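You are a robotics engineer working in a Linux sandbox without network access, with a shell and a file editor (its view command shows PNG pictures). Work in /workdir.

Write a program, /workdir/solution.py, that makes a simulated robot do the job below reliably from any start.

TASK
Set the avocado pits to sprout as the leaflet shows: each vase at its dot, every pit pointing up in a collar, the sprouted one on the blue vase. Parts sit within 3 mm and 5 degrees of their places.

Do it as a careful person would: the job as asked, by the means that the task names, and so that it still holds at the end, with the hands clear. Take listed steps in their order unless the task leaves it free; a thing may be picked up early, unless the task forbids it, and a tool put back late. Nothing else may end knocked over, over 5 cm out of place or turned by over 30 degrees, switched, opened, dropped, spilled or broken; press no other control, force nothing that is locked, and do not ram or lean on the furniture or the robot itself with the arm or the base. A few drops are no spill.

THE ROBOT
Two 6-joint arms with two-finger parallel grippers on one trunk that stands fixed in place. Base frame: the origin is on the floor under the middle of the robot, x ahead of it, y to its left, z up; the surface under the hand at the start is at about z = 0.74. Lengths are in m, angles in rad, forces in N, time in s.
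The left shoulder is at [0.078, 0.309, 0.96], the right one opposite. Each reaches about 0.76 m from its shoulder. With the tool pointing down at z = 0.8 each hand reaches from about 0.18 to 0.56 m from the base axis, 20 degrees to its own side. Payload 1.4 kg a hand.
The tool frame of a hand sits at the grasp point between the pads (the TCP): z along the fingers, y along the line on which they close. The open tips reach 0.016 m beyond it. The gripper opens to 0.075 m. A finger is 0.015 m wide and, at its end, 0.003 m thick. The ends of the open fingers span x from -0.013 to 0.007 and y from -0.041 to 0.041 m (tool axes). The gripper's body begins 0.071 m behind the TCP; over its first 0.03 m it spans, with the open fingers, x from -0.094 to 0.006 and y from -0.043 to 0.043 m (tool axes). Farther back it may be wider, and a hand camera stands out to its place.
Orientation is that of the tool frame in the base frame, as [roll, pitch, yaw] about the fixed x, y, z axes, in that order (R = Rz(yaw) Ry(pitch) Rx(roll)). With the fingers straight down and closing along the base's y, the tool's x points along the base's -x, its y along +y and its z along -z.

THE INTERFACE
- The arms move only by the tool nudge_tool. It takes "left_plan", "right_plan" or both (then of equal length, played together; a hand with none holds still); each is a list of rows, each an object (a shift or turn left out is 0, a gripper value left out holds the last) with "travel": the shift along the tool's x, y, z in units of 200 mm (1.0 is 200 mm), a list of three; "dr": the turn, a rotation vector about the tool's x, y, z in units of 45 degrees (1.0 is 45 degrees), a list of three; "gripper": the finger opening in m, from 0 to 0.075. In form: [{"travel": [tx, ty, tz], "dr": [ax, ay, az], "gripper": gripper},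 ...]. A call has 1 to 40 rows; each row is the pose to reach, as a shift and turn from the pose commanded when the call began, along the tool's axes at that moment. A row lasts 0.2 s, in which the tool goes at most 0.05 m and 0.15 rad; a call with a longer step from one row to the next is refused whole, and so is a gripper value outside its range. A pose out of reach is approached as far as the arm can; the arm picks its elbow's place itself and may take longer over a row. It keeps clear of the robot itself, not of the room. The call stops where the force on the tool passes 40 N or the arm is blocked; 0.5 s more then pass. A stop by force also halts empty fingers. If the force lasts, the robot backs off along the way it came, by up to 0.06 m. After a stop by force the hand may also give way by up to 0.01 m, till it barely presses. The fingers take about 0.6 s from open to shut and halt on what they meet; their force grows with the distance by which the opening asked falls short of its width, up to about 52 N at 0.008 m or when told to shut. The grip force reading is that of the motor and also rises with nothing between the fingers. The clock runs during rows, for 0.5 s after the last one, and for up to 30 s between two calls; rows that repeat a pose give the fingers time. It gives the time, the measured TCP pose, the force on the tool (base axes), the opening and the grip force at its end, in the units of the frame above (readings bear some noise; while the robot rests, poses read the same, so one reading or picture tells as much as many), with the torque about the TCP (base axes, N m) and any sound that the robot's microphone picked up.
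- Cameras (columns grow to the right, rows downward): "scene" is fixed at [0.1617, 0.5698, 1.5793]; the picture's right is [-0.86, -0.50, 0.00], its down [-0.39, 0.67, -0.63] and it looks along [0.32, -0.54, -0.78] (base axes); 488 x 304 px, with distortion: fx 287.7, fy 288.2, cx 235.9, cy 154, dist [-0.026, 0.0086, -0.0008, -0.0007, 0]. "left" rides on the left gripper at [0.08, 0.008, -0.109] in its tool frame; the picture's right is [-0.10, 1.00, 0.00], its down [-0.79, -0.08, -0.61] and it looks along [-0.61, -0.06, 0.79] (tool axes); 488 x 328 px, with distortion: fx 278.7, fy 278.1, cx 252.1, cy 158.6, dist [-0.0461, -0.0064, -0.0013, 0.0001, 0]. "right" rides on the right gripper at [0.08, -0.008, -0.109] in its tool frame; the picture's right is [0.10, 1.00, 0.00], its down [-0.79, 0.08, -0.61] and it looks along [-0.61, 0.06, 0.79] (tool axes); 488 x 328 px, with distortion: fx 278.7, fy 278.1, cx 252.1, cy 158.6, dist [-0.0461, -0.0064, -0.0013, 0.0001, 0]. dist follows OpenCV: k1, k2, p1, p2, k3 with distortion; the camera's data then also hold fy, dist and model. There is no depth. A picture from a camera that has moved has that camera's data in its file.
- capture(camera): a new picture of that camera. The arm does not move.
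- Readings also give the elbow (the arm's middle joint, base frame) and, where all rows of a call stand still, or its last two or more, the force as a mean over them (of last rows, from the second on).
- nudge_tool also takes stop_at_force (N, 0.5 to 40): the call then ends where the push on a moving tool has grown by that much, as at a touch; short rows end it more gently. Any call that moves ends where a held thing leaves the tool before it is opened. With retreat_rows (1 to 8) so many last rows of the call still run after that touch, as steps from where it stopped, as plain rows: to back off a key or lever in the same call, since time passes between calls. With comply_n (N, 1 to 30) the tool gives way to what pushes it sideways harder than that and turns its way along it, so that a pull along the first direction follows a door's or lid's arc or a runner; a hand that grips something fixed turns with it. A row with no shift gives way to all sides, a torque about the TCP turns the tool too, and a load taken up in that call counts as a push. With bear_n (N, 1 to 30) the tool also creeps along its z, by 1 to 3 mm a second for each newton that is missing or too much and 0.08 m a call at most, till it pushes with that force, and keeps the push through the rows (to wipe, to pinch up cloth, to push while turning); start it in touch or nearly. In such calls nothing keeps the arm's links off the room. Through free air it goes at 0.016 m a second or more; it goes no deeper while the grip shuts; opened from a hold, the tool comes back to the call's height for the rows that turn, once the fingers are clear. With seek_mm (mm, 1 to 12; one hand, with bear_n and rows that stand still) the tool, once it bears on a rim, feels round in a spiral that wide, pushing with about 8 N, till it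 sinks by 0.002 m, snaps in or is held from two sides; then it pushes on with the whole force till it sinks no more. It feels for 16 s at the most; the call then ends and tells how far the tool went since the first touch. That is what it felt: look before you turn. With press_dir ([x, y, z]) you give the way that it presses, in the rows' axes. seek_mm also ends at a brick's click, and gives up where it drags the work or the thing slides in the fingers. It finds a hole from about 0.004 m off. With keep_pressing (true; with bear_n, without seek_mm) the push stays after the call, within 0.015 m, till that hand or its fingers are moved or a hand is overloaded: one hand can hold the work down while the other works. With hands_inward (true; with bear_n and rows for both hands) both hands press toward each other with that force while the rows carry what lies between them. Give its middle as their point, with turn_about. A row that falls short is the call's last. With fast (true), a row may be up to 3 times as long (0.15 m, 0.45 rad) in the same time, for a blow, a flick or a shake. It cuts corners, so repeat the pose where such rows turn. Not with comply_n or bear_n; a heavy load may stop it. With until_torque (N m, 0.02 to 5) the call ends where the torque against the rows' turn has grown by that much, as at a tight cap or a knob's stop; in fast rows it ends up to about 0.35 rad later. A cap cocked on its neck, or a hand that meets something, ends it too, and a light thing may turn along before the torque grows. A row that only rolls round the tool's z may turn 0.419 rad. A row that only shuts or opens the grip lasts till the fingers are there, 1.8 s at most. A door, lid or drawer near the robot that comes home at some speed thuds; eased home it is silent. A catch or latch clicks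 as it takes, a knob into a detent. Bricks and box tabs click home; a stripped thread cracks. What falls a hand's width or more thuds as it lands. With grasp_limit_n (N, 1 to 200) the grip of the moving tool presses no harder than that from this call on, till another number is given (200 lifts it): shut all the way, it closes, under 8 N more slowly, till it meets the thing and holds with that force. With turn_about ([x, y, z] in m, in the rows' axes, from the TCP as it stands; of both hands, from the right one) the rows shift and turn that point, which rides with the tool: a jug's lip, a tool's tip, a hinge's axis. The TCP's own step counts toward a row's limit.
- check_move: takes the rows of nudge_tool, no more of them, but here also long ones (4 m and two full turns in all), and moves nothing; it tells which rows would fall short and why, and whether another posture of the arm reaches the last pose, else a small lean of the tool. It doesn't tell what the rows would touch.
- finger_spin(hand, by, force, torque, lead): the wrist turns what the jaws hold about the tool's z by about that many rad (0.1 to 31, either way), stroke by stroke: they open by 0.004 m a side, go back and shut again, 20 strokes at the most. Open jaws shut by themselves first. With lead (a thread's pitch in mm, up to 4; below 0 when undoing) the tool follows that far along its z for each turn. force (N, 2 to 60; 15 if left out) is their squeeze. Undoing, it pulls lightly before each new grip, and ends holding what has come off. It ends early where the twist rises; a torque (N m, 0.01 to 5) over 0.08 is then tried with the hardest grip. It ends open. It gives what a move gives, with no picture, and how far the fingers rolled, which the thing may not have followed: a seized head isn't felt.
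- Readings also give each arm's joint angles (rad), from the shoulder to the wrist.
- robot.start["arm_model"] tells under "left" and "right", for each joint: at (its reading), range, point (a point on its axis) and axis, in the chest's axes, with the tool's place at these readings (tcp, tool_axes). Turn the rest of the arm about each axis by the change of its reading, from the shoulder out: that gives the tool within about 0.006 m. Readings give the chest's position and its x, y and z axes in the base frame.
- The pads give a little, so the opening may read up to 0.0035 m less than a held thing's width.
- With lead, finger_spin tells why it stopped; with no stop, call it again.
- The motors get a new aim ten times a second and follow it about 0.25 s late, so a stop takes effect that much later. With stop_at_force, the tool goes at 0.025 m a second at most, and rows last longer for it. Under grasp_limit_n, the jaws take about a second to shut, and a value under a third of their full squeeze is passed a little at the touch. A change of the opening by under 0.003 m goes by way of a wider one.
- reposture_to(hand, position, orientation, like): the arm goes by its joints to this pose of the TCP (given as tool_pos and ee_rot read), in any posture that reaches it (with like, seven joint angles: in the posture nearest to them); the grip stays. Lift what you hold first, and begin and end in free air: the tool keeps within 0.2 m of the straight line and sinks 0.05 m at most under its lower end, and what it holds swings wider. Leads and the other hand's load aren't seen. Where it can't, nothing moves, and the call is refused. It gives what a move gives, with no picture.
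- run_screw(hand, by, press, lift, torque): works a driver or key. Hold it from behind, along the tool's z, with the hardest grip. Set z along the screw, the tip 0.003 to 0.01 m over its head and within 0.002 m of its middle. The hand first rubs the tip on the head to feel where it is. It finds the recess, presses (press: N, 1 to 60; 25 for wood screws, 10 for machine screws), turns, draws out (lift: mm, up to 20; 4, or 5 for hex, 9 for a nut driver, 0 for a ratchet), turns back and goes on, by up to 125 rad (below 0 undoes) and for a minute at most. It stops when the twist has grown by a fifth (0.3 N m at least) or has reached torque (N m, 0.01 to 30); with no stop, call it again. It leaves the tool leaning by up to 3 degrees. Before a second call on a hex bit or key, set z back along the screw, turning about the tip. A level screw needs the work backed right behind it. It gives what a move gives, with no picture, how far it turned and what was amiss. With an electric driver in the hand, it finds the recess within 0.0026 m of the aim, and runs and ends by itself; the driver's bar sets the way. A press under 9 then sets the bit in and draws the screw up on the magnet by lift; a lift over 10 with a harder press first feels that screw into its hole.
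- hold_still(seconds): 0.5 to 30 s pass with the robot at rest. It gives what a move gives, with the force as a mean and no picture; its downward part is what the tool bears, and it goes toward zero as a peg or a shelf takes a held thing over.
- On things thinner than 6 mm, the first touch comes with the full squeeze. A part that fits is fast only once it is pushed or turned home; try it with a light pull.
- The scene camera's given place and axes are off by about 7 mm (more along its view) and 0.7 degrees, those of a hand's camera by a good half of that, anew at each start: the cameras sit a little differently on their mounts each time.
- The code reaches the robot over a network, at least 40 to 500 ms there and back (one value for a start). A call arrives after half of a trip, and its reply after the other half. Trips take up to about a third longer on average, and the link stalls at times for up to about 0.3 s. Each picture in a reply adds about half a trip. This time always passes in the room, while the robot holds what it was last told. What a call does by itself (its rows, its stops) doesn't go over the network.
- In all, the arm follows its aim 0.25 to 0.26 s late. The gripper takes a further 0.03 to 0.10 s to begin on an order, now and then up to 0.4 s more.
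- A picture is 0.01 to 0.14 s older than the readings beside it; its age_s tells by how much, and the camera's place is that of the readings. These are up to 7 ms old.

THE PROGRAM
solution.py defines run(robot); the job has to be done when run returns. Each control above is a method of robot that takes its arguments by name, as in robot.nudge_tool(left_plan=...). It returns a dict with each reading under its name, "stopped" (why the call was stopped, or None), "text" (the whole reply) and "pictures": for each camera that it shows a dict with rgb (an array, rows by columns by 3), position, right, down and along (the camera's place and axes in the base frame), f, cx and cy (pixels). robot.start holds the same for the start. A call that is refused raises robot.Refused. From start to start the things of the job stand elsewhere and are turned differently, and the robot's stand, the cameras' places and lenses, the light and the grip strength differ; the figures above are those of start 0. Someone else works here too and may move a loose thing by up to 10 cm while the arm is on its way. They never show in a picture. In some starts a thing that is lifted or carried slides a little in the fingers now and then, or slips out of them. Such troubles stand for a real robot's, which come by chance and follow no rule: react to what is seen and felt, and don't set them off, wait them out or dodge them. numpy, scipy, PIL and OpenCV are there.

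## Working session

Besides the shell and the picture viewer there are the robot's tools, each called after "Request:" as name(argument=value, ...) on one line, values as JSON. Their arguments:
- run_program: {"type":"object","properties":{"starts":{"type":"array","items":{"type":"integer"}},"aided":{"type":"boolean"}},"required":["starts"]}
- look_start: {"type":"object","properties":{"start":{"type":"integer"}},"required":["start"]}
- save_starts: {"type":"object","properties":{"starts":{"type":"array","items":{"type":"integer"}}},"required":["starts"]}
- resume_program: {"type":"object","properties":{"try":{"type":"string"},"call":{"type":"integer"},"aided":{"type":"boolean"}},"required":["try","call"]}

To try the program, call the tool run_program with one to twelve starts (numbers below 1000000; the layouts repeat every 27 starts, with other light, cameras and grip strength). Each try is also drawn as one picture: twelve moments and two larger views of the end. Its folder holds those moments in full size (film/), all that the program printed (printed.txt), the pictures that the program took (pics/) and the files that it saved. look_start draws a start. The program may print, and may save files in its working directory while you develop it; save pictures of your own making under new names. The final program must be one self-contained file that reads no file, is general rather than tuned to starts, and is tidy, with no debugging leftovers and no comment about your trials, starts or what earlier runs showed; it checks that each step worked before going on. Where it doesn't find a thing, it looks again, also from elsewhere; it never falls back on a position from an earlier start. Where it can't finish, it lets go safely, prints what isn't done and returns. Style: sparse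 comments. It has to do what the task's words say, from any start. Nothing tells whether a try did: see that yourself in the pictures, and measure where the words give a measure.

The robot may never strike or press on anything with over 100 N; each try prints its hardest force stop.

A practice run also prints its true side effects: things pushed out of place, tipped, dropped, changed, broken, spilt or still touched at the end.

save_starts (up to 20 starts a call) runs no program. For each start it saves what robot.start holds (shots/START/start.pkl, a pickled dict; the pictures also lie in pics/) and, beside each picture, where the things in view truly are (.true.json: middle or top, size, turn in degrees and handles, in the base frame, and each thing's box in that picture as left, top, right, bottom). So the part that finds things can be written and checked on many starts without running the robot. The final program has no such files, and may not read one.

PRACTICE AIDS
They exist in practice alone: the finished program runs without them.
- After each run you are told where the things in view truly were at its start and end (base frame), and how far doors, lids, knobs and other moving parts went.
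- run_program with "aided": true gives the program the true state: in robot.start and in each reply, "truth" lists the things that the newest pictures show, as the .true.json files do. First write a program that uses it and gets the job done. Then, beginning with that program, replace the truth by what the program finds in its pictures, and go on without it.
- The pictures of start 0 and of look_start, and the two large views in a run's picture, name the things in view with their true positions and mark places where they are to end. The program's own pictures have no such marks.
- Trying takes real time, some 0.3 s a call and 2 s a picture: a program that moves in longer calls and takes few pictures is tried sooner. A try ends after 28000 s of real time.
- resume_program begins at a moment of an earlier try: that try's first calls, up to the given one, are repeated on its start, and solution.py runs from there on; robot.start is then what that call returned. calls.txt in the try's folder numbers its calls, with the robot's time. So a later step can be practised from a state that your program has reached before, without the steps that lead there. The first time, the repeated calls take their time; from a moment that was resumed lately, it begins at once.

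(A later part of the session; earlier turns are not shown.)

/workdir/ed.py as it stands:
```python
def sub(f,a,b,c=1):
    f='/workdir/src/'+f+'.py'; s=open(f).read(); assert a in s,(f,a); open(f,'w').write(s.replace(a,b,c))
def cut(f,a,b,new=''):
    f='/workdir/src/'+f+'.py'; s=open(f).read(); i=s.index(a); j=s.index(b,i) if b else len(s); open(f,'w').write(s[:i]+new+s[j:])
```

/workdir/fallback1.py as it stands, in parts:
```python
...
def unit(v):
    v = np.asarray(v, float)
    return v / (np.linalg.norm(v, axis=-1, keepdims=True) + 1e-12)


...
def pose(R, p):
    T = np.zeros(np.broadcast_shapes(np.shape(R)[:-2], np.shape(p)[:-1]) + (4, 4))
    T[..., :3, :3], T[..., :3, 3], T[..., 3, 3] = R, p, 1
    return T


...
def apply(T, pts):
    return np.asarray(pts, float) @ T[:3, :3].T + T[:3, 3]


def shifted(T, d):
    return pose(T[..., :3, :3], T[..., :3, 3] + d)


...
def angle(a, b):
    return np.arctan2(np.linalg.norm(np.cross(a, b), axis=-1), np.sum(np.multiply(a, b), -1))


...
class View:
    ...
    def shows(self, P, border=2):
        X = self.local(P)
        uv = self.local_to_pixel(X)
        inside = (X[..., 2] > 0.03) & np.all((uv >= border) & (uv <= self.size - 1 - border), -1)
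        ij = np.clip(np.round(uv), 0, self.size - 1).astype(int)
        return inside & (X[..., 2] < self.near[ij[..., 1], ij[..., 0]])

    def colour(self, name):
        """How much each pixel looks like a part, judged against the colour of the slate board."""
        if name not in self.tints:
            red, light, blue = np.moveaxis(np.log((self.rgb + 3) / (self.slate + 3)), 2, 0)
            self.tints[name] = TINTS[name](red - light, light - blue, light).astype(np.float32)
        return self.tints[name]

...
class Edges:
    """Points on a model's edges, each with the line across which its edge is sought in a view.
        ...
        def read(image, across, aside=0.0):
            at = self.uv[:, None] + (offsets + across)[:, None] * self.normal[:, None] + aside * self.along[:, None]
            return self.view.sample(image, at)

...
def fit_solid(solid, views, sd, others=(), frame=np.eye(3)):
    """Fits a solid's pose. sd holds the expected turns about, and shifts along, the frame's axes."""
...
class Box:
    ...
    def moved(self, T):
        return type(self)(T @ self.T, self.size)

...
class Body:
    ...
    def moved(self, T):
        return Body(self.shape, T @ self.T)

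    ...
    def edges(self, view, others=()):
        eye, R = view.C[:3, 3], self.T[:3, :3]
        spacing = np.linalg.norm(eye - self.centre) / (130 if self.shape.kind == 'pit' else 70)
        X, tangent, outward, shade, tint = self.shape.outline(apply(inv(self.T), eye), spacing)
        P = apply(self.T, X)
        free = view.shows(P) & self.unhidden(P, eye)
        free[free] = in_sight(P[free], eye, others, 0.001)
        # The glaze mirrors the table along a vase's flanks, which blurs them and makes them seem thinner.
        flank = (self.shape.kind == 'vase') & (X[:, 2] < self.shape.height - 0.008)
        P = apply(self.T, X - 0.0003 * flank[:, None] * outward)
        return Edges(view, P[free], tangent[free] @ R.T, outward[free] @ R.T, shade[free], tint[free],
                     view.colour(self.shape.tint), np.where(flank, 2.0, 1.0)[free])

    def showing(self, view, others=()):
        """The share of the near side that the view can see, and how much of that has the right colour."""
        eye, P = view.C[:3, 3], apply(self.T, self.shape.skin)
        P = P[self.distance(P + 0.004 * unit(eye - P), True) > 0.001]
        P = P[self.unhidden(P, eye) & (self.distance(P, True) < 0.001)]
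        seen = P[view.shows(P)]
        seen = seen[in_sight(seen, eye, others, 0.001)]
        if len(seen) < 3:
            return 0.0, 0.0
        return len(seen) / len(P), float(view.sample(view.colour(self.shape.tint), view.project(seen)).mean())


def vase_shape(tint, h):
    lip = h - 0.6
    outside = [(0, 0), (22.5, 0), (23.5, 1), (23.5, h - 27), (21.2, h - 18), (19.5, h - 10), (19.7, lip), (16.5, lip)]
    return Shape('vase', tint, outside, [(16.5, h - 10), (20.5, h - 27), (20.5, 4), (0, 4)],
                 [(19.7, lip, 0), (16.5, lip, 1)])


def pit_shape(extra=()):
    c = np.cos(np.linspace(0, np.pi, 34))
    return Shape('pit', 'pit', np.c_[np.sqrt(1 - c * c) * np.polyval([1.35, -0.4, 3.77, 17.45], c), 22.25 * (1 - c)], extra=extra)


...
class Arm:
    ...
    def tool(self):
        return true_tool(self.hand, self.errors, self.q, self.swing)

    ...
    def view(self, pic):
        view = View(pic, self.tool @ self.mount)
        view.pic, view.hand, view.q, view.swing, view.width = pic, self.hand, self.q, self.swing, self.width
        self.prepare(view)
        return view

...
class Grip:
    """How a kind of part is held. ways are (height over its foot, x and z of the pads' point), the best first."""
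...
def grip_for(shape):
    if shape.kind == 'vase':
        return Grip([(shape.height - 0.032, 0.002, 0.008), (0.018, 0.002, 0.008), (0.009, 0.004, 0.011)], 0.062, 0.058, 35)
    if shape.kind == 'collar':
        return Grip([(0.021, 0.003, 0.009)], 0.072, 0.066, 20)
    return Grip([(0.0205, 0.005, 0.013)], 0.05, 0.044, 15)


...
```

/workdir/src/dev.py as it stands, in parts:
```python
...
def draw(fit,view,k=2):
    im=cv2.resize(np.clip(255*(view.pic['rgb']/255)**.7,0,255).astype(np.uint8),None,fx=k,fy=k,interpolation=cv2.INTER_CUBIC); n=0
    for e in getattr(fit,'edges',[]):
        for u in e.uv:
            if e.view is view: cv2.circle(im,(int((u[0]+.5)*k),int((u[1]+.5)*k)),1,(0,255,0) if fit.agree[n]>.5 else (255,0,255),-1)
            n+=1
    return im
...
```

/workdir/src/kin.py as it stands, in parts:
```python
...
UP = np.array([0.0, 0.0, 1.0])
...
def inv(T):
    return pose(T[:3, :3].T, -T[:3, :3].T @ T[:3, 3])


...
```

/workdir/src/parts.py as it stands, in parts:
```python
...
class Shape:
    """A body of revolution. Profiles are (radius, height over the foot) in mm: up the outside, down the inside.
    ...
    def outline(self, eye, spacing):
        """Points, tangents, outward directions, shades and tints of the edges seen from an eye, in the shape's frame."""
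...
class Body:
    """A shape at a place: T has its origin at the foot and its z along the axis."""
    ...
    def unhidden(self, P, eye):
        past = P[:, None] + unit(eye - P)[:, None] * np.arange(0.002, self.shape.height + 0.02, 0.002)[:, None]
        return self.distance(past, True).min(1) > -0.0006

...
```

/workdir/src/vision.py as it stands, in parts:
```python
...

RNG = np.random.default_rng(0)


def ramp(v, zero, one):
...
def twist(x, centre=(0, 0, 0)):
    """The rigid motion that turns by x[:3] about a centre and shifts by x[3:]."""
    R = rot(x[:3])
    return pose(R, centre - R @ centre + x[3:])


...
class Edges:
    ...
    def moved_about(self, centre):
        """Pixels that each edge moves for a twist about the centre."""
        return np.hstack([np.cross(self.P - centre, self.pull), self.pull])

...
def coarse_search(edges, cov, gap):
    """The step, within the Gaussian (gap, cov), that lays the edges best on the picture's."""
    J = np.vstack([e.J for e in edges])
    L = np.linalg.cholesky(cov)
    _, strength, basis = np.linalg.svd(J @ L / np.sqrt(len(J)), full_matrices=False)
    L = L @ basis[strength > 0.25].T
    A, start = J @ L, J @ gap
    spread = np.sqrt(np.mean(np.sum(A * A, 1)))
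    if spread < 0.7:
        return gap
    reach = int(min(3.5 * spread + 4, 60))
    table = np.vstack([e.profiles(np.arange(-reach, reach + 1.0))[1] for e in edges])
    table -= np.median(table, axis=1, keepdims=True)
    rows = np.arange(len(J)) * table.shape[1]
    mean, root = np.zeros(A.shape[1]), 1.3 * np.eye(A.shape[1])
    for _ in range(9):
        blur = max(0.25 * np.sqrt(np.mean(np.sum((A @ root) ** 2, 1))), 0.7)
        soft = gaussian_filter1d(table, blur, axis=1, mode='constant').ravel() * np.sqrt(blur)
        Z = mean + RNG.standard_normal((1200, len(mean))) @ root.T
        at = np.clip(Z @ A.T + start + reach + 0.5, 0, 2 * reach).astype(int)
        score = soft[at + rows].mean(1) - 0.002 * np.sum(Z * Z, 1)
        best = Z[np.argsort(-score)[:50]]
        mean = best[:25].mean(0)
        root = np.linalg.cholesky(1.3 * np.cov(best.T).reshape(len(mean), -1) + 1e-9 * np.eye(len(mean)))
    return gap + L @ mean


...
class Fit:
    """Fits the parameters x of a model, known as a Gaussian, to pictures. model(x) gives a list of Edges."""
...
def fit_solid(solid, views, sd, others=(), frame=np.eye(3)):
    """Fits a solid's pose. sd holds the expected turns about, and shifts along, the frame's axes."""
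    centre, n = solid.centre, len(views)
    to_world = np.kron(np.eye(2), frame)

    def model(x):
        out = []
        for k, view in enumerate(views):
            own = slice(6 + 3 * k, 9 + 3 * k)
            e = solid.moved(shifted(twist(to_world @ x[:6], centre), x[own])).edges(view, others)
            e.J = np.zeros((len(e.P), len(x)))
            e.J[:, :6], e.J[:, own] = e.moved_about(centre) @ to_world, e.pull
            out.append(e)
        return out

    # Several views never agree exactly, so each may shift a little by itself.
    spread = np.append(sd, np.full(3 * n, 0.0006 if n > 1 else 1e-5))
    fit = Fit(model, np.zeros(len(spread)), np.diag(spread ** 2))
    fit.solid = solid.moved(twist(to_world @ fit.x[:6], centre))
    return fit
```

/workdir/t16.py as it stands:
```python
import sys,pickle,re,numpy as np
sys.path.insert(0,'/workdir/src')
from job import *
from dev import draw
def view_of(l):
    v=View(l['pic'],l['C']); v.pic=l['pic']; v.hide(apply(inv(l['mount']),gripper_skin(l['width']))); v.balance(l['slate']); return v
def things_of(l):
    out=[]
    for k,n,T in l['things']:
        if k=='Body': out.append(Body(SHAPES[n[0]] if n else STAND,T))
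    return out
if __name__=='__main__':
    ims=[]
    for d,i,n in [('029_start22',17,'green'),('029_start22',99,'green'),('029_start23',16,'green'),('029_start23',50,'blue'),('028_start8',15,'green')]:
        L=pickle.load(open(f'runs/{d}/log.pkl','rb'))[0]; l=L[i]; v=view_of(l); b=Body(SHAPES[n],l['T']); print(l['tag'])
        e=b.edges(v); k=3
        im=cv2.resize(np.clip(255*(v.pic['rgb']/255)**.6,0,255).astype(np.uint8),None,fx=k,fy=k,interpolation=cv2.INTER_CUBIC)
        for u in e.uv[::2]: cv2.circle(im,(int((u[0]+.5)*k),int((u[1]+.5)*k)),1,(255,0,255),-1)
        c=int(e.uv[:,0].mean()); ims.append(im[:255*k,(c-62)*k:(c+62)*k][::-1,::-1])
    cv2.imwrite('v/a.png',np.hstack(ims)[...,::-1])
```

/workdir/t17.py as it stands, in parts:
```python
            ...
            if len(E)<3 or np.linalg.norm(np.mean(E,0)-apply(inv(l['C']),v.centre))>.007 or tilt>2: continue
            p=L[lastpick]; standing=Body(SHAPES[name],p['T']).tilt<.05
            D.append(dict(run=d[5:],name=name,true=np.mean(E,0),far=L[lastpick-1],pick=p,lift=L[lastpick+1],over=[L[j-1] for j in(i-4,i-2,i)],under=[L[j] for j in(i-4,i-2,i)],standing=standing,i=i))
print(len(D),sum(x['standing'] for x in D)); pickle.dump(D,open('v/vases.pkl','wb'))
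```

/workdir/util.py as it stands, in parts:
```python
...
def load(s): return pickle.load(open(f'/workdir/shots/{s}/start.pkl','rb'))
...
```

View /workdir/v/a.png

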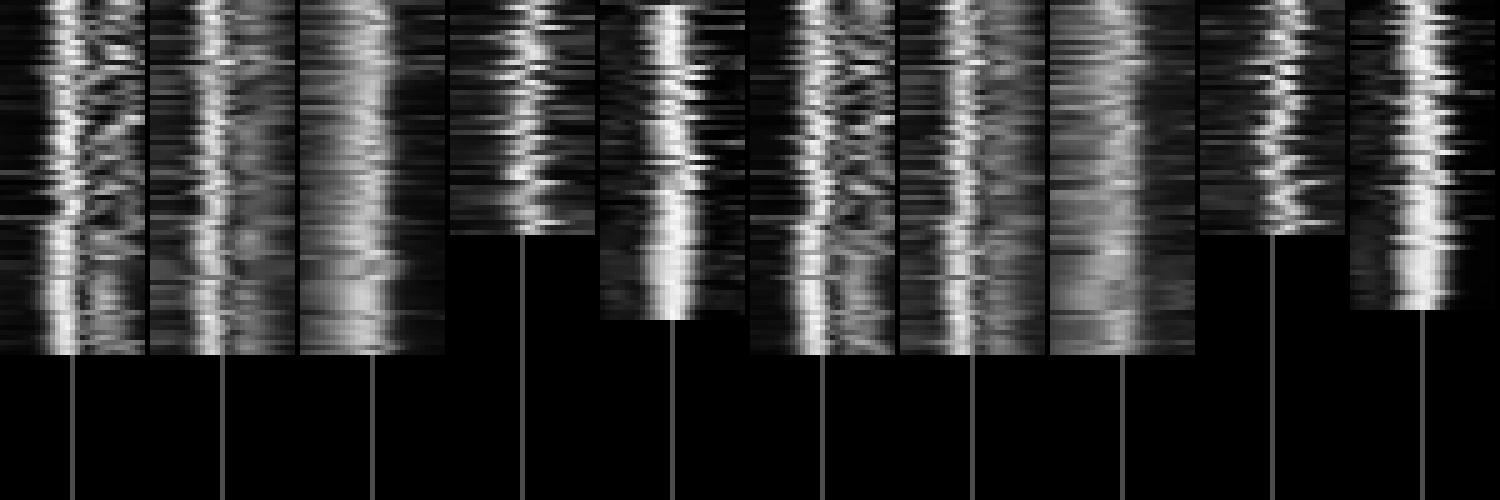

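```bash
cd /workdir; export OMP_NUM_THREADS=1; cat > t19.py <<'E'
from t16 import *
import parts
np.set_printoptions(precision=2,suppress=True,linewidth=200)
D=[x for x in pickle.load(open('v/vases.pkl','rb')) if x['standing']]
for x in D: x['v']={k:view_of(l) for k,l in (('pick',x['pick']),('lift',x['lift']),('over',x['over'][0]))}
H=dict(orange=70,green=90,blue=110)
def shapes(neck,sh,ch,lipd):
    S={}
    for n,h in H.items():
        lip=h-lipd; o=[(0,0),(23.5-ch,0),(23.5,ch),(23.5,h-27-sh*2),(21.2-sh,h-18),(19.5-neck,h-10),(19.7-neck,lip),(16.5,lip)]
        S[n]=Shape('vase',n,o,[(16.5,h-10),(20.5,h-27),(20.5,4),(0,4)],[(19.7-neck,lip,0),(16.5,lip,1)])
    return S
P=dict(body=2.,upper=2.,thin=.0003,tint=.6)
def edges(self,view,others=()):
    eye,R=view.C[:3,3],self.T[:3,:3]
    X,tangent,outward,shade,tint=self.shape.outline(apply(inv(self.T),eye),np.linalg.norm(eye-self.centre)/70)
    Q=apply(self.T,X); free=view.shows(Q)&self.unhidden(Q,eye); h=self.shape.height
    body=(X[:,2]<h-.028)&(X[:,2]>.0015); upper=(X[:,2]>=h-.028)&(X[:,2]<h-.008)
    Q=apply(self.T,X-(P['thin']*body+.0003*upper)[:,None]*outward)
    tint=np.where(body,P['tint'],tint)
    return Edges(view,Q[free],tangent[free]@R.T,outward[free]@R.T,shade[free],tint[free],view.colour(self.shape.tint),np.where(body,P['body'],np.where(upper,P['upper'],1.))[free])
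def test(tag,S,sd=(.006,.008,.006,.003,.0006,.002)):
    E=[]
    for x in D:
        row=[]
        for k,l in (('lift',x['lift']),('over',x['over'][0])):
            v=x['v'][k]; b=Body(S[x['name']],l['T']); tool=l['C']@inv(l['mount'])
            f=fit_solid(b,[v],list(sd),(),tool[:3,:3]); ah=unit((b.centre-l['C'][:3,3])*[1,1,0])
            row+=[(f.solid.centre-apply(l['C'],x['true']))@ah*1e3,f.support]
        E.append(row+[(b.centre-apply(l['C'],x['true']))@ah*1e3])
    E=np.array(E); N=np.array([x['name'] for x in D])
    print(tag,' | '.join('%s lift %.1f±%.1f over %.1f±%.1f'%(n[0],E[N==n,0].mean(),E[N==n,0].std(),E[N==n,2].mean(),E[N==n,2].std()) for n in H),'sup %.2f %.2f'%(E[:,1].mean(),E[:,3].mean()),flush=True)
    return E,N
if __name__=='__main__':
    E,N=test('old',shapes(0,0,1,.6)); print('was',[(E[N==n,4].mean().round(1),E[N==n,4].std().round(1)) for n in H])
    Body.edges=edges
    test('foot sharp',shapes(0,0,1,.6))
    test('shape',shapes(.3,.5,.5,.6))
    P['upper']=1; test('upper1',shapes(.3,.5,.5,.6))
    P['body']=3; test('body3',shapes(.3,.5,.5,.6))
    P['thin']=.0006; test('thin',shapes(.3,.5,.5,.6))
    P['tint']=0; test('notint',shapes(.3,.5,.5,.6))
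E
time python t19.py
```

```text
old o lift 0.0±1.4 over 0.6±1.2 | g lift 1.9±1.9 over 2.2±1.8 | b lift 2.5±1.5 over 2.7±1.7 sup 0.60 0.57
was [(np.float64(0.2), np.float64(1.2)), (np.float64(1.7), np.float64(1.8)), (np.float64(2.1), np.float64(1.5))]
foot sharp o lift 0.1±0.8 over 0.1±1.0 | g lift 1.8±2.0 over 2.7±2.0 | b lift 2.5±1.6 over 2.7±1.7 sup 0.61 0.57
shape o lift 0.5±0.7 over 0.5±0.8 | g lift 1.4±1.7 over 1.2±1.7 | b lift 1.3±1.6 over 1.4±2.0 sup 0.63 0.59
upper1 o lift 0.5±0.7 over 0.3±0.8 | g lift 1.3±1.7 over 0.8±1.0 | b lift 1.1±1.6 over 1.0±1.6 sup 0.63 0.59
body3 o lift 0.5±0.7 over 0.4±0.8 | g lift 1.2±1.5 over 1.1±1.7 | b lift 1.1±1.7 over 1.0±1.6 sup 0.64 0.60
thin o lift 0.5±0.7 over 0.2±0.7 | g lift 1.0±1.4 over 0.3±0.6 | b lift 0.9±1.8 over 0.9±1.7 sup 0.64 0.61
notint o lift 0.5±0.7 over 0.2±0.7 | g lift 0.7±0.5 over 0.3±0.6 | b lift 0.8±1.7 over 0.9±1.7 sup 0.64 0.61
real	0m34.681s
user	0m33.642s
sys	0m0.982s
```

```bash
cd /workdir; export OMP_NUM_THREADS=1; cat > t20.py <<'E'
from t19 import *
import t19
Body.edges=edges
P.update(upper=1,body=3,thin=.0006,tint=0)
E,N=test('notint',shapes(.3,.5,.5,.6))
ims=[]
for x,e in zip(D,E):
    if x['name']=='blue':
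        l=x['lift']; print(x['run'],x['i'],'lean %.0f'%np.degrees(angle((l['C']@inv(l['mount']))[:3,2],-UP)),e)
S=shapes(.3,.5,.5,.6)
for k in [k for k in np.argsort(-np.abs(E[:,0]-.5)) if N[k]=='blue'][:5]:
    x=D[k]; l=x['lift']; v=x['v']['lift']; b=Body(S['blue'],l['T']); tool=l['C']@inv(l['mount'])
    f=fit_solid(b,[v],[.006,.008,.006,.003,.0006,.002],(),tool[:3,:3]); im=draw(f,v,3); c=int(f.edges[0].uv[:,0].mean()); ims.append(im[:255*3,(c-62)*3:(c+62)*3][::-1,::-1])
cv2.imwrite('v/a.png',np.hstack(ims)[...,::-1])
E
python t20.py
```

```text
notint o lift 0.5±0.7 over 0.2±0.7 | g lift 0.7±0.6 over 0.3±0.6 | b lift 0.8±1.7 over 0.9±1.7 sup 0.64 0.61
026_start19 35 lean 43 [-1.32  0.7  -1.63  0.68  0.09]
026_start20 34 lean 44 [-0.36  0.68  0.28  0.68  1.12]
026_start5 29 lean 64 [-3.04  0.85 -2.9   0.85 -1.02]
028_start11 94 lean 39 [-0.21  0.63 -0.13  0.54 -0.05]
028_start12 28 lean 40 [1.61 0.71 2.84 0.62 2.5 ]
028_start13 29 lean 44 [0.8  0.63 1.5  0.63 2.72]
028_start13 70 lean 39 [-0.36  0.65 -0.57  0.61  1.45]
028_start14 29 lean 39 [0.21 0.67 1.22 0.68 2.23]
028_start9 30 lean 59 [-2.37  0.81 -2.11  0.85 -0.14]
029_start17 28 lean 39 [-1.37  0.66 -0.65  0.62  0.86]
029_start17 69 lean 39 [-0.85  0.63 -0.68  0.62  1.16]
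029_start18 53 lean 44 [3.57 0.66 3.61 0.57 3.76]
029_start21 95 lean 39 [1.75 0.61 2.17 0.61 2.88]
029_start22 197 lean 40 [2.46 0.61 2.89 0.6  4.63]
029_start22 238 lean 39 [2.61 0.6  2.28 0.57 3.74]
029_start22 279 lean 40 [2.62 0.65 2.34 0.6  3.67]
029_start22 320 lean 39 [1.91 0.65 1.84 0.57 2.41]
029_start22 361 lean 40 [2.51 0.64 2.4  0.6  3.55]
029_start22 402 lean 40 [2.38 0.65 1.69 0.57 2.47]
029_start23 56 lean 39 [1.74 0.62 1.29 0.64 3.37]
029_start23 97 lean 39 [0.98 0.56 0.61 0.66 2.55]
029_start23 138 lean 40 [1.96 0.6  1.58 0.64 3.39]
029_start23 179 lean 40 [2.09 0.63 1.13 0.65 1.8 ]
```

View /workdir/v/a.png

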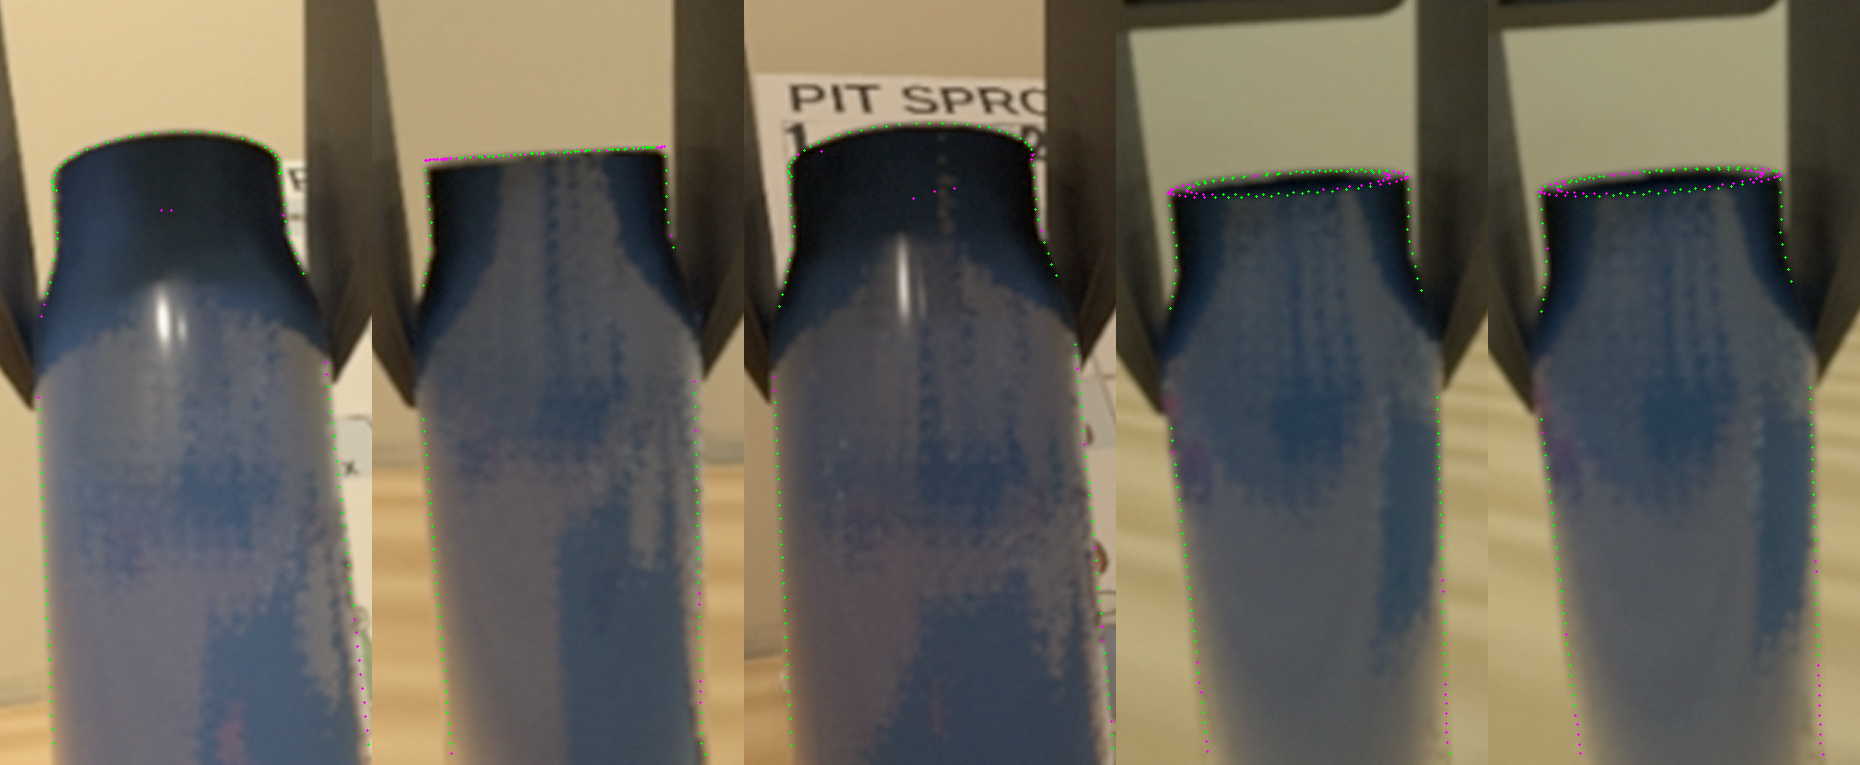

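```bash
cd /workdir; export OMP_NUM_THREADS=1; grep -E "under" runs/029_start25/full.txt | sed -n '7,22p' | cut -c1-80; cat > t20.py <<'E'
from t19 import *
Body.edges=edges
P.update(upper=1,body=3,thin=.0006,tint=0)
for x in D:
    if x['name']=='green':
        for v in x['v'].values(): v.near[:20]=0
E,N=test('crop',shapes(.3,.5,.5,.6))
E,N=test('crop',shapes(.3,.5,.7,.6))
E,N=test('crop',shapes(.3,.5,.7,.3))
E,N=test('crop',shapes(.3,.5,.5,.9))
E
python t20.py; grep -n -B3 -A12 "fell short" runs/029_start18/full.txt | head -40 | cut -c1-400
```

```text
[32]    under 6 0.0 [0. 0. 0.] False
[34]    under 11 0.0 [0. 0. 0.] False
[36]    under 19 0.61 [9.04 6.32 5.08] False
[38]    under 10 0.0 [9.04 6.32 5.08] False
[40]    under 13 0.61 [11.13  7.17  5.77] False
[42]    under 13 0.81 [12.15  7.76  6.01] False
[44]    under 8 0.0 [12.15  7.76  6.01] False
[46]    under 13 0.82 [12.06  7.59  6.05] False
[48]    under 13 0.82 [12.05  7.58  6.05] False
[50]    under 10 0.0 [12.05  7.58  6.05] False
[52]    under 12 0.71 [12.91  8.32  6.15] False
[54]    under 13 0.65 [12.88  8.45  6.06] False
[56]    under 11 0.0 [12.88  8.45  6.06] False
[58]    under 10 0.0 [12.88  8.45  6.06] False
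[60]    under 15 0.82 [12.24  7.47  6.22] False
[62]    under 9 0.0 [12.24  7.47  6.22] False
crop o lift 0.5±0.7 over 0.2±0.7 | g lift 1.0±1.5 over 0.9±1.4 | b lift 0.8±1.7 over 0.9±1.7 sup 0.64 0.61
crop o lift 0.3±0.7 over -0.1±0.7 | g lift 0.9±1.5 over 0.8±1.5 | b lift 0.8±1.7 over 0.9±1.7 sup 0.64 0.61
crop o lift 0.6±0.5 over 0.4±0.7 | g lift 0.8±0.9 over 0.8±1.4 | b lift 0.7±1.7 over 0.8±1.6 sup 0.64 0.62
crop o lift 0.2±0.8 over 0.0±0.9 | g lift 1.0±1.3 over 0.9±1.5 | b lift 1.0±1.7 over 1.0±1.7 sup 0.64 0.61
188-[70]  check True [-0.36 -0.01 57.3 ] [-1.95 -1.9  -1.31] [('white', [0.554, 0.144, 0.837], 0), ('orange', [0.555, 0.144, 0.799], 0)]
189-
190- ('green', 1) collar right cost 0.2 h 0.021 lean 45 direct t 360
191:    STOP fell short [0.1 0.6 1.1] 0.0715 t angles: [1.187, 0.663, 0.0, 1.618, 0.188, 2.007, 0.592]
192-right_elbow: [0.1276, -0.1292, 1.1667]
193-right hand out of reach, approached as far as the arm can: row 31 (row 31: the arm would meet the robot's body; short by 0.012 m and 0.0 rad)
194-right joints allow a turn about the tool's z of: [1.396, -2.618]
195-chest position: [0.0, 0.0, 0.96]
196-chest axes: [[1.0, 0.0, 0.0], [0.0, 1.0, 0.0], [0.0, 0.0, 1.0]]
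197-  TROUBLE the right arm found no free way
198-    track collar [(233, 0.7, 0.61, 1.2)] [1.49 0.97 2.36]
199-[71]    track green [(175, 0.66, 0.85, 3.7), (176, 0.62, 0.85, 0.0)] [ 0.62  0.6  -0.69]
200-[74]    track blue [(205, 0.66, 0.73, 2.1), (204, 0.65, 0.73, 0.0)] [-1.22  0.86  0.63]
201-[77]    track collar [(193, 0.79, 0.27, 0.4), (194, 0.79, 0.27, 0.0)] [-0.85  0.28  0.25]
202-[80]    track collar [(178, 0.73, 0.49, 50.2)] [-0.51  1.22  1.14]
203-[83]    track pit [(98, 0.83, 0.84, 1.6), (98, 0.83, 0.84, 0.2)] [-0.05 -0.    0.41]
--
205-[89]    track sprout [(100, 0.68, 0.78, 1.7), (98, 0.7, 0.78, 0.4)] [-1.29  0.31  0.83]
206-[92]
207- ('green', 1) collar right cost 0.2 h 0.021 lean 45 direct t 420
208:    STOP fell short [ 0.4 -0.5  1.6] 0.0718 nt angles: [1.187, 0.644, 0.0, 1.649, 0.166, 2.002, 0.586]
209-right_elbow: [0.1285, -0.1324, 1.1753]
210-right hand out of reach, approached as far as the arm can: row 31 (row 31: the arm would meet the robot's body; short by 0.01 m and 0.0 rad)
211-right joints allow a turn about the tool's z of: [1.396, -2.618]
212-chest position: [0.0, 0.0, 0.96]
213-chest axes: [[1.0, 0.0, 0.0], [0.0, 1.0, 0.0], [0.0, 0.0, 1.0]]
214-  TROUBLE the right arm found no free way
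215-    track collar [(228, 0.71, 0.6, 1.4)] [2.29 1.4  2.07]
216-[95]    track green [(169, 0.62, 0.85, 0.4), (169, 0.62, 0.85, 0.0)] [ 1.43  0.23 -0.03]
217-[98]    track blue [(205, 0.65, 0.73, 2.1), (206, 0.65, 0.73, 0.0)] [-0.92  0.88  0.58]
218-[101]    track collar [(188, 0.81, 0.32, 0.5), (188, 0.8, 0.32, 0.0)] [ 0.38  0.4  -0.19]
219-[104]    track collar [(204, 0.72, 0.45, 50.2)] [ 0.46 -0.28 -0.54]
220-[107]    track pit [(98, 0.84, 0.85, 1.6), (98, 0.83, 0.85, 0.2)] [0.1  1.01 0.31]
--
222-[113]    track sprout [(112, 0.74, 0.77, 1.7), (112, 0.75, 0.78, 0.5)] [0.11 0.25 0.06]
223-[116]
224- ('green', 1) collar right cost 0.2 h 0.021 lean 45 direct t 483
225:    STOP fell short [-0.7 -1.2  0.2] 0.0724 t angles: [1.192, 0.661, 0.0, 1.621, 0.183, 2.014, 0.597]
226-right_elbow: [0.1291, -0.1326, 1.1693]
227-right hand out of reach, approached as far as the arm can: row 29 (row 29: the arm would meet the robot's body; short by 0.004 m and 0.0 rad)
```

```bash
cd /workdir; export OMP_NUM_THREADS=1; cat > t20.py <<'E'
from t19 import *
Body.edges=edges
P.update(upper=1,body=3,thin=.0006,tint=0)
for x in D:
    if x['name']=='green':
        for v in x['v'].values(): v.near[:13]=0
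E,N=test('crop13',shapes(.3,.5,.6,.6))
for g in (1.5,2.2):
  for x in D:
    for v in x['v'].values():
        v.colour(x['name']); v.rgb=cv2.GaussianBlur((150*(v.pic['rgb']/150.)**g).astype(np.float32),(0,0),.7)
  E,N=test('gamma',shapes(.3,.5,.6,.6)); print(E[N=='blue',0].round(1))
E
python t20.py
```

```text
crop13 o lift 0.4±0.7 over 0.1±0.7 | g lift 0.9±1.6 over 0.8±1.5 | b lift 0.8±1.7 over 0.9±1.7 sup 0.64 0.61
gamma o lift 0.1±0.7 over -0.3±0.8 | g lift 0.3±1.1 over 0.9±2.1 | b lift 0.4±1.6 over 0.4±1.6 sup 0.65 0.61
[-1.6 -0.9 -3.8 -0.6  1.3  0.7 -0.2 -0.2 -2.8 -0.9 -1.   2.8  1.3  1.9  1.8  1.9  1.4  2.   1.5  1.1  1.   1.4  1.4]
gamma o lift -0.1±0.7 over -0.4±0.7 | g lift 0.2±1.3 over 1.0±2.4 | b lift 0.2±1.9 over 0.1±1.7 sup 0.62 0.58
[-1.9 -1.2 -4.4 -1.   1.   0.5 -0.8 -0.8 -2.4 -2.  -1.1  2.2  1.   1.5  1.6  1.3  0.8  1.3  0.8  0.8  2.2  4.9  0.5]
```

```bash
cd /workdir; export OMP_NUM_THREADS=1; python - <<'E'
from ed import *
cut('vision',"    centre, n = solid.centre, len(views)\n","    fit = Fit(model, np.zeros(len(spread))",'''    centre, n = solid.centre, len(views)
    to_world = np.kron(np.eye(2), frame)

    def model(x):
        out = []
        for k, view in enumerate(views):
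            own, swell = slice(6 + 4 * k, 9 + 4 * k), 9 + 4 * k
            e = solid.moved(shifted(twist(to_world @ x[:6], centre), x[own])).edges(view, others)
            e.J = np.zeros((len(e.P), len(x)))
            e.J[:, :6], e.J[:, own], e.J[:, swell] = e.moved_about(centre) @ to_world, e.pull, e.blur > 1
            e.uv = e.uv + x[swell] * e.J[:, swell, None] * e.normal
            out.append(e)
        return out

    # Several views never agree exactly, so each may shift a little by itself, and its blurred edges may swell.
    spread = np.append(sd, np.tile([0.0006 if n > 1 else 1e-5] * 3 + [SWELL], n))
''')
sub('vision',"RNG = np.random.default_rng(0)\n","RNG = np.random.default_rng(0)\nSWELL = 0.7\n")
E
sed -i 's/upper=(X\[:,2\]>=h-.028)&(X\[:,2\]<h-.008)/upper=(X[:,2]>=h-.028)\&(X[:,2]<h-.001)/' t19.py
cat > t20.py <<'E'
from t19 import *
import vision
Body.edges=edges
P.update(upper=1.1,body=3,thin=.0006,tint=0)
for crop in (0,13,20):
  for x in D:
    if x['name']=='green':
        for v in x['v'].values(): v.near[:crop]=0
  for sw in (.7,1.2):
    vision.SWELL=sw
    E,N=test('crop%d sw%.1f'%(crop,sw),shapes(.1,.5,.6,.5))
  print(E[N=='green',0].round(1))
E
python t20.py
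```

```text
crop0 sw0.7 o lift 0.7±0.7 over 0.1±0.9 | g lift 0.9±1.0 over 0.3±0.7 | b lift 1.5±1.6 over 1.4±1.3 sup 0.64 0.61
crop0 sw1.2 o lift 0.7±0.7 over 0.2±0.8 | g lift 0.9±1.1 over 0.3±0.7 | b lift 1.9±1.6 over 1.8±1.4 sup 0.64 0.61
[-0.3  0.6  1.2  0.7  3.7 -0.2  1.2  0.4  0.9 -0.3  0.7  0.6  0.9  0.4  1.8  0.7  1.5  0.3  0.9  0.9  0.1  0.5  5.2  1.2  0.4  0.6  0. ]
crop13 sw0.7 o lift 0.7±0.7 over 0.2±0.8 | g lift 1.3±1.5 over 1.3±2.0 | b lift 1.5±1.6 over 1.3±1.3 sup 0.64 0.61
crop13 sw1.2 o lift 0.7±0.7 over 0.2±0.8 | g lift 1.4±1.8 over 1.5±2.3 | b lift 2.0±1.7 over 1.8±1.4 sup 0.64 0.61
[-0.3  0.8  1.2  1.1  4.  -0.2  1.5  0.4  0.7 -0.3  0.8  0.6  0.9  6.2  2.   0.8  1.5  0.2  0.9  0.9  0.2  5.6  5.1  3.1 -0.2  0.6  0. ]
crop20 sw0.7 o lift 0.7±0.7 over 0.2±0.9 | g lift 1.3±1.6 over 1.2±1.8 | b lift 1.5±1.6 over 1.4±1.3 sup 0.64 0.61
crop20 sw1.2 o lift 0.7±0.7 over 0.2±0.8 | g lift 1.5±1.8 over 2.0±2.5 | b lift 1.9±1.6 over 1.8±1.5 sup 0.64 0.61
[-0.3  1.9  1.2  1.5  4.  -0.2  1.4  0.4 -0.3  0.1  1.3  0.6  1.4  5.7  1.8  0.7  1.8  0.3  0.9  1.   0.2  5.6  5.5  4.  -0.1  0.6 -0.1]
```

```bash
cd /workdir; export OMP_NUM_THREADS=1; python - <<'E'
from ed import *
sub('vision',"    table -= np.median(table, axis=1, keepdims=True)\n","    table -= np.median(table, axis=1, keepdims=True)\n    sharpness = np.concatenate([1 / e.blur for e in edges])\n    table *= (sharpness / sharpness.mean())[:, None]\n")
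E
cat > t20.py <<'E'
from t19 import *
import vision,t19
Body.edges=edges
P.update(upper=1.1,body=3,thin=.0006,tint=0)
f0=fit_solid
def multi(b,v,sd,o,R):
    fits=[f0(b.moved(pose(np.eye(3),s*unit(np.cross(R[:,1],UP)))),v,sd,o,R) for s in (-.0035,0,.0035)]
    return max(fits,key=lambda f:np.average(f.agree,weights=1/f.edges[0].blur))
for crop in (0,13):
  for x in D:
    if x['name']=='green':
        for v in x['v'].values(): v.near[:crop]=0
  for f in (f0,multi):
    t19.fit_solid=f
    E,N=test('crop%d'%(crop),shapes(.2,.5,.7,.5))
    print(E[N=='green',0].round(1))
ims=[];S=shapes(.2,.5,.7,.5)
for k in [k for k in np.argsort(-np.abs(E[:,0]-.5)) if N[k]=='green'][:5]:
    x=D[k]; l=x['lift']; v=x['v']['lift']; b=Body(S['green'],l['T']); tool=l['C']@inv(l['mount'])
    f=multi(b,[v],[.006,.008,.006,.003,.0006,.002],(),tool[:3,:3]); im=draw(f,v,3); c=int(f.edges[0].uv[:,0].mean()); ims.append(im[:255*3,(c-62)*3:(c+62)*3][::-1,::-1])
cv2.imwrite('v/a.png',np.hstack(ims)[...,::-1])
E
python t20.py
```

```text
crop0 o lift 0.5±0.7 over -0.0±0.9 | g lift 0.6±0.6 over 0.2±0.7 | b lift 1.3±1.6 over 1.1±1.4 sup 0.64 0.61
[-0.5  0.5  1.1  0.6  2.7 -0.3  1.   0.3  0.7 -0.4  0.6  0.6  0.8  0.3  1.6  0.6  1.3  0.2  0.8  0.8 -0.   0.3  0.4  1.1  0.2  0.4 -0.1]
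crop0 o lift 0.4±0.7 over -0.1±0.9 | g lift 0.6±0.8 over 0.1±0.7 | b lift 2.2±2.6 over 1.7±2.2 sup 0.65 0.62
[-0.5  0.3  1.1  0.6  3.5 -0.3  0.9  0.2  0.8 -0.4  0.6 -0.1  0.8  0.3  1.7  0.6  1.4  0.1  0.8  0.9  0.   0.1  0.4  1.   0.2  0.4 -0.1]
crop13 o lift 0.5±0.7 over 0.0±0.9 | g lift 1.1±1.5 over 1.2±2.0 | b lift 1.4±1.6 over 1.1±1.4 sup 0.64 0.61
[-0.5  0.7  1.   1.   2.8 -0.4  1.2  0.3  0.4 -0.4  0.7  0.5  0.9  4.8  1.8  0.7  1.3  0.2  0.8  0.8  0.1  4.6  4.9  1.8 -0.3  0.4 -0.1]
crop13 o lift 0.5±0.7 over -0.1±0.9 | g lift 0.9±1.6 over 0.7±1.9 | b lift 2.6±2.3 over 1.1±2.2 sup 0.64 0.61
[-0.4  0.6  1.1  1.   4.1 -0.3  1.3  0.2 -2.3 -0.4  0.7 -0.1  1.1  6.4  2.   0.6  1.4  0.3  0.8  0.9  0.2  1.3  4.3  0.9 -0.2  0.4 -0. ]
```

```bash
cd /workdir; export OMP_NUM_THREADS=1; cat > t20.py <<'E'
from t19 import *
import vision,t19
Body.edges=edges
for body,thin,tint in [(3,.0006,.6),(3,.0006,.3),(2.5,.0005,.3),(2,.0005,0),(2,.0005,.6)]:
    P.update(upper=1.1,body=body,thin=thin,tint=tint)
    E,N=test(str(P.values())[12:],shapes(.2,.5,.7,.5))
E
python t20.py; cat t7.py; cat t8.py
```

```text
[3, 1.1, 0.0006, 0.6]) o lift 0.5±0.7 over -0.0±0.9 | g lift 0.6±0.6 over 0.2±0.7 | b lift 1.4±1.7 over 1.1±1.4 sup 0.64 0.61
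[3, 1.1, 0.0006, 0.3]) o lift 0.5±0.7 over 0.1±0.8 | g lift 0.6±0.6 over 0.2±0.7 | b lift 1.4±1.7 over 1.1±1.4 sup 0.64 0.61
[2.5, 1.1, 0.0005, 0.3]) o lift 0.5±0.7 over -0.0±0.9 | g lift 0.6±0.7 over 0.1±0.7 | b lift 1.4±1.6 over 1.1±1.4 sup 0.63 0.60
[2, 1.1, 0.0005, 0]) o lift 0.5±0.7 over -0.0±0.9 | g lift 0.6±0.7 over 0.2±0.7 | b lift 1.4±1.6 over 1.1±1.4 sup 0.63 0.60
[2, 1.1, 0.0005, 0.6]) o lift 0.5±0.7 over -0.0±0.9 | g lift 0.7±1.0 over 0.2±0.7 | b lift 1.4±1.6 over 1.2±1.5 sup 0.63 0.60
from t8 import *
def scene_of(d):
    sc=pickle.load(open(f'runs/{d}/scene.pkl','rb'))
    for p in sc.parts:
        p.shape=SHAPES[p.name]
        if p.body: p.body=Body(p.shape,p.body.T)
    return sc
def why(body,solids,placing=False):
  grip=grip_for(body.shape); heading,lean=np.meshgrid(HEADINGS,LEANS)
  for height,x,z in grip.ways:
    T=(body.T@pose(tool_axes(heading,lean),height*UP)@pose(np.eye(3),[-x,0,-z])).reshape(-1,4,4)
    for hand in HANDS:
        q,ok=reachable(hand,T); ok2=ok&(T[:,2,2]<-.15)&(abs(T[:,2,1])<.8); ok3=ok2&reachable(hand,shifted(T,LIFT*UP),.6)[1]
        if ok.any(): print(height,hand,ok.sum(),ok2.sum(),ok3.sum())
        k=np.flatnonzero(ok3)
        if len(k):
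            room=clearance(hand,q[k],T[k],grip.release if placing else grip.opening,[body,*solids]); tips,rest=room[:,:2*len(FINGER)].min(1),room[:,2*len(FINGER):].min(1)
            for j in np.argsort(-np.minimum(tips+.004,rest))[:3]: print('   ',np.degrees([heading.ravel()[k[j]],lean.ravel()[k[j]],angle(T[k[j],:3,2],-UP)]),'tips %.1f rest %.1f'%(tips[j]*1e3,rest[j]*1e3),room[j].argmin()-2*len(FINGER)-len(PALM),q[k[j]])
if __name__=='__main__':
    for s in (7,15,24,8):
        sc=build(s); p=sc.parts[2]; print(s,p.body.centre,p.body.axis,sc.board.centre); why(p.body,sc.surroundings(p))
from util import *
from job import *
import time
MOUTH={(0,'blue'):90,(6,'blue'):90,(7,'blue'):90,(8,'blue'):90,(3,'orange'):90,(19,'orange'):90,(3,'blue'):0,(15,'blue'):0,(24,'blue'):0,(26,'blue'):0,(20,'green'):180,(25,'green'):180,(16,'blue'):0}
def build(s):
    T=truth(s); get=lambda w:[t for t in T if w in t['name']]
    b=(get('board') or [dict(centre=np.array(get('sprouted')[0]['centre'])-[.081,-.21,0],yaw=-90)])[0]; sc=Scene(Board.at([*b['centre'][:2],np.radians(b['yaw']%180)]))
    k=get('block')[0]; sc.block=Block.at([*k['centre'][:2],np.radians(k['yaw']%180)]); sc.order=1 if k['yaw']<0 else -1
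    x,y,_=apply(sc.board.T,[.0,-.18,0]); sc.leaflet=Leaflet.at([x,y,np.pi/2])
    l=get('leaflet') or ({7:[.814,.068,-90],15:[.809,.015,-92],24:[.802,-.015,-86]}.get(s) and [dict(centre={7:[.814,.068],15:[.809,.015],24:[.802,-.015]}[s],yaw={7:-90,15:-92,24:-86}[s])])
    l=[t for t in l or [] if 'sprouter' in t.get('name','sprouter')]
    if l: a=np.radians(l[0]['yaw']%180); sc.leaflet=Leaflet.at([l[0]['centre'][0]-.097*np.sin(a),l[0]['centre'][1]+.097*np.cos(a),a])
    pools={n:get(w) for n,w in dict(orange='orange',green='green',blue='blue',collar='collar',pit='plain',sprout='sprouted').items()}
    for p in sc.parts:
        t=pools[p.name].pop(); ax=rz(np.radians(MOUTH.get((s,p.name),180)))@ry(np.radians(t['tilt']*(t['tilt']>2)))@UP
        p.body=Body(p.shape,pose(upright(ax),np.array(t['centre'])-ax*(.0425 if p.name=='sprout' else p.shape.height/2)))
    sc.note_stands(); return sc
def displace(sc,p,rng):
    for _ in range(100):
        a=rng.uniform(0,6.28); d=rng.uniform(.04,.1); c=p.body.centre+d*np.array([np.cos(a),np.sin(a),0]); g=sc.ground(c)
        if g[2]>BOARD_Z or sc.ground(c+.03*circle(8)[0])[:,2].ptp()>0 if hasattr(np.ndarray,'ptp') and 0 else (g[2]>BOARD_Z or np.ptp(sc.ground(c+.024*circle(8)[0])[:,2])>0): continue
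        b=resting(p.shape,p.body.axis if p.shape.kind=='vase' else UP,c[:2],g[2]); P=apply(b.T,b.shape.skin)
        if min(t.distance(P).min() for t in sc.things(p,sc.board))>.005: p.body=b; return
def simulate(s,rng=None):
    sc=build(s); out=[]; w=Watch.__new__(Watch); w.scene=sc
    if rng:
        for p in sc.parts[:6]:
            if rng.random()<.4: displace(sc,p,rng)
    for step in STEPS:
        for n in range(6):
            plan=sc.next_carry(*step)
            if not plan: return out+['FAIL%s'%(step,),str([p.body.centre for p in sc.candidates(*step)])],sc
            p,c=plan; direct=np.allclose(c.landing.T,sc.seat(*step)); held=p.body.moved(inv(c.pick)); g=grip_for(p.shape)
            away=stand_off(c.hand,c.pick,g.opening,sc.surroundings()); r1=route(c.hand,w.park(c.hand),away,g.opening,w.obstacles(c.hand))
            p.body=None; cost,T=set_down(c.hand,held,c.landing,sc.surroundings()); r2=route(c.hand,shifted(c.pick,LIFT*UP),shifted(T,.03*UP),.05,w.obstacles(c.hand),held)
            p.body=c.landing; p.sound=direct
            if not direct or c.cost>4 or not r1 or not r2 or cost==np.inf: out.append('%s%d:%s%s%s %.1f%s'%(step[0][0],step[1],p.name[0],c.hand[0].upper(),'' if direct else '>%d'%np.degrees(c.landing.tilt),c.cost,'' if r1 and r2 and cost<np.inf else ' NOROUTE%d%d'%(bool(r1),bool(r2))))
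            if direct: break
        else: return out+['LOOP'],sc
    return out,sc
if __name__=='__main__':
    seed=int(sys.argv[1])
    for s in (map(int,sys.argv[2:]) if sys.argv[2:] else range(27)):
        t=time.time(); print(s,' | '.join(simulate(s,np.random.default_rng(seed*100+s) if seed else None)[0]),'%.0fs'%(time.time()-t),flush=True)
```

```bash
cd /workdir; export OMP_NUM_THREADS=1; python - <<'E'
from ed import *
cut('parts',"        flank = (self.shape.kind","    def showing",'''        flank = (self.shape.kind == 'vase') & (X[:, 2] > 0.0015) & (X[:, 2] < self.shape.height - 0.001)
        belly = flank & (X[:, 2] < self.shape.height - 0.028)
        P = apply(self.T, X - (0.0003 * flank + 0.0002 * belly)[:, None] * outward)
        return Edges(view, P[free], tangent[free] @ R.T, outward[free] @ R.T, shade[free], tint[free],
                     view.colour(self.shape.tint), (1 + 0.1 * flank + 1.4 * belly)[free])

''')
cut('parts',"    lip = h - 0.6","def pit_shape",'''    lip = h - 0.5
    outside = [(0, 0), (22.8, 0), (23.5, 0.7), (23.5, h - 28), (20.7, h - 18), (19.3, h - 10), (19.5, lip), (16.5, lip)]
    return Shape('vase', tint, outside, [(16.5, h - 10), (20.5, h - 28), (20.5, 4), (0, 4)],
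                 [(19.5, lip, 0), (16.5, lip, 1)])


''')
sub('vision',"RNG = np.random.default_rng(0)\nSWELL = 0.7\n","RNG = np.random.default_rng(0)\n")
sub('vision',"[SWELL]","[0.7]")
sub('plan',"        return Grip([(shape.height - 0.032, 0.002, 0.008), (0.018","        high = min(shape.height - 0.032, shape.height / 2 + 0.009)\n        return Grip([(high, 0.002, 0.008), (0.018")
E
cat > t21.py <<'E'
import sys,pickle,glob,numpy as np
sys.path.insert(0,'/workdir/src')
from job import *
np.set_printoptions(precision=3,suppress=True,linewidth=200)
for d in sorted(glob.glob('runs/02[3-9]*')+glob.glob('runs/03*')):
    try: tr=pickle.load(open(d+'/trace.pkl','rb')); F=open(d+'/full.txt').read().split('\n')
    except: continue
    stops=[(i,t) for i,t in enumerate(tr) if t[4]]; S=[]
    for l in F:
        if l.startswith(' ('): cur=' '.join(l.split()[:4])
        if 'STOP' in l: S.append((cur,l))
    C=[float(l.split()[1]) for l in open(d+'/calls.txt') if 'nudge' in l]
    for (i,t),(cur,l) in zip(stops,S):
        if 'left the tool' in l:
            g=max(j for j in range(i) if 'grasp_limit_n' in tr[j][5])
            print(d[5:],cur,l.split('STOP')[1][:8],'dt %.1f'%(C[i]-C[g]),'from',fk(t[0],tr[g][2])[:3,3],'at',fk(t[0],t[2])[:3,3])
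E
python t21.py; grep -c "^ (" runs/02[5-9]*/full.txt | awk -F: '{s+=$2} END{print s, NR}'
```

```text
025_start0 ('blue', 1) collar left  stopped dt 2.9 from [ 0.395 -0.162  0.78 ] at [ 0.396 -0.161  0.824]
028_start11 ('green', 1) collar left  stopped dt 3.1 from [ 0.422 -0.007  0.786] at [ 0.422 -0.007  0.829]
028_start11 ('green', 2) pit right  stopped dt 3.3 from [ 0.496 -0.23   0.789] at [ 0.498 -0.232  0.835]
028_start11 ('green', 2) pit left  stopped dt 3.1 from [ 0.42  -0.166  0.799] at [ 0.42  -0.165  0.842]
028_start13 ('green', 2) pit right  stopped dt 2.9 from [ 0.571 -0.273  0.784] at [ 0.572 -0.273  0.828]
028_start13 ('green', 2) sprout right  stopped dt 5.8 from [ 0.652 -0.21   0.782] at [ 0.528 -0.206  0.844]
028_start13 ('green', 2) pit right  stopped dt 2.5 from [ 0.632 -0.007  0.886] at [ 0.628 -0.009  0.93 ]
028_start14 ('green', 2) pit right  stopped dt 2.3 from [ 0.554 -0.012  0.9  ] at [ 0.555 -0.012  0.946]
029_start15 ('blue', 0) blue left  stopped dt 2.4 from [0.461 0.332 0.784] at [0.461 0.331 0.828]
029_start17 ('green', 2) pit right  stopped dt 2.3 from [ 0.522 -0.226  0.796] at [ 0.522 -0.227  0.839]
029_start17 ('green', 2) pit right  stopped dt 10.2 from [ 0.604 -0.227  0.782] at [ 0.331 -0.012  0.831]
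029_start21 ('orange', 1) collar left  stopped dt 2.0 from [0.443 0.128 0.779] at [0.444 0.127 0.822]
029_start25 ('orange', 2) pit left  stopped dt 7.0 from [ 0.438 -0.219  0.806] at [0.579 0.051 1.005]
345 25
```

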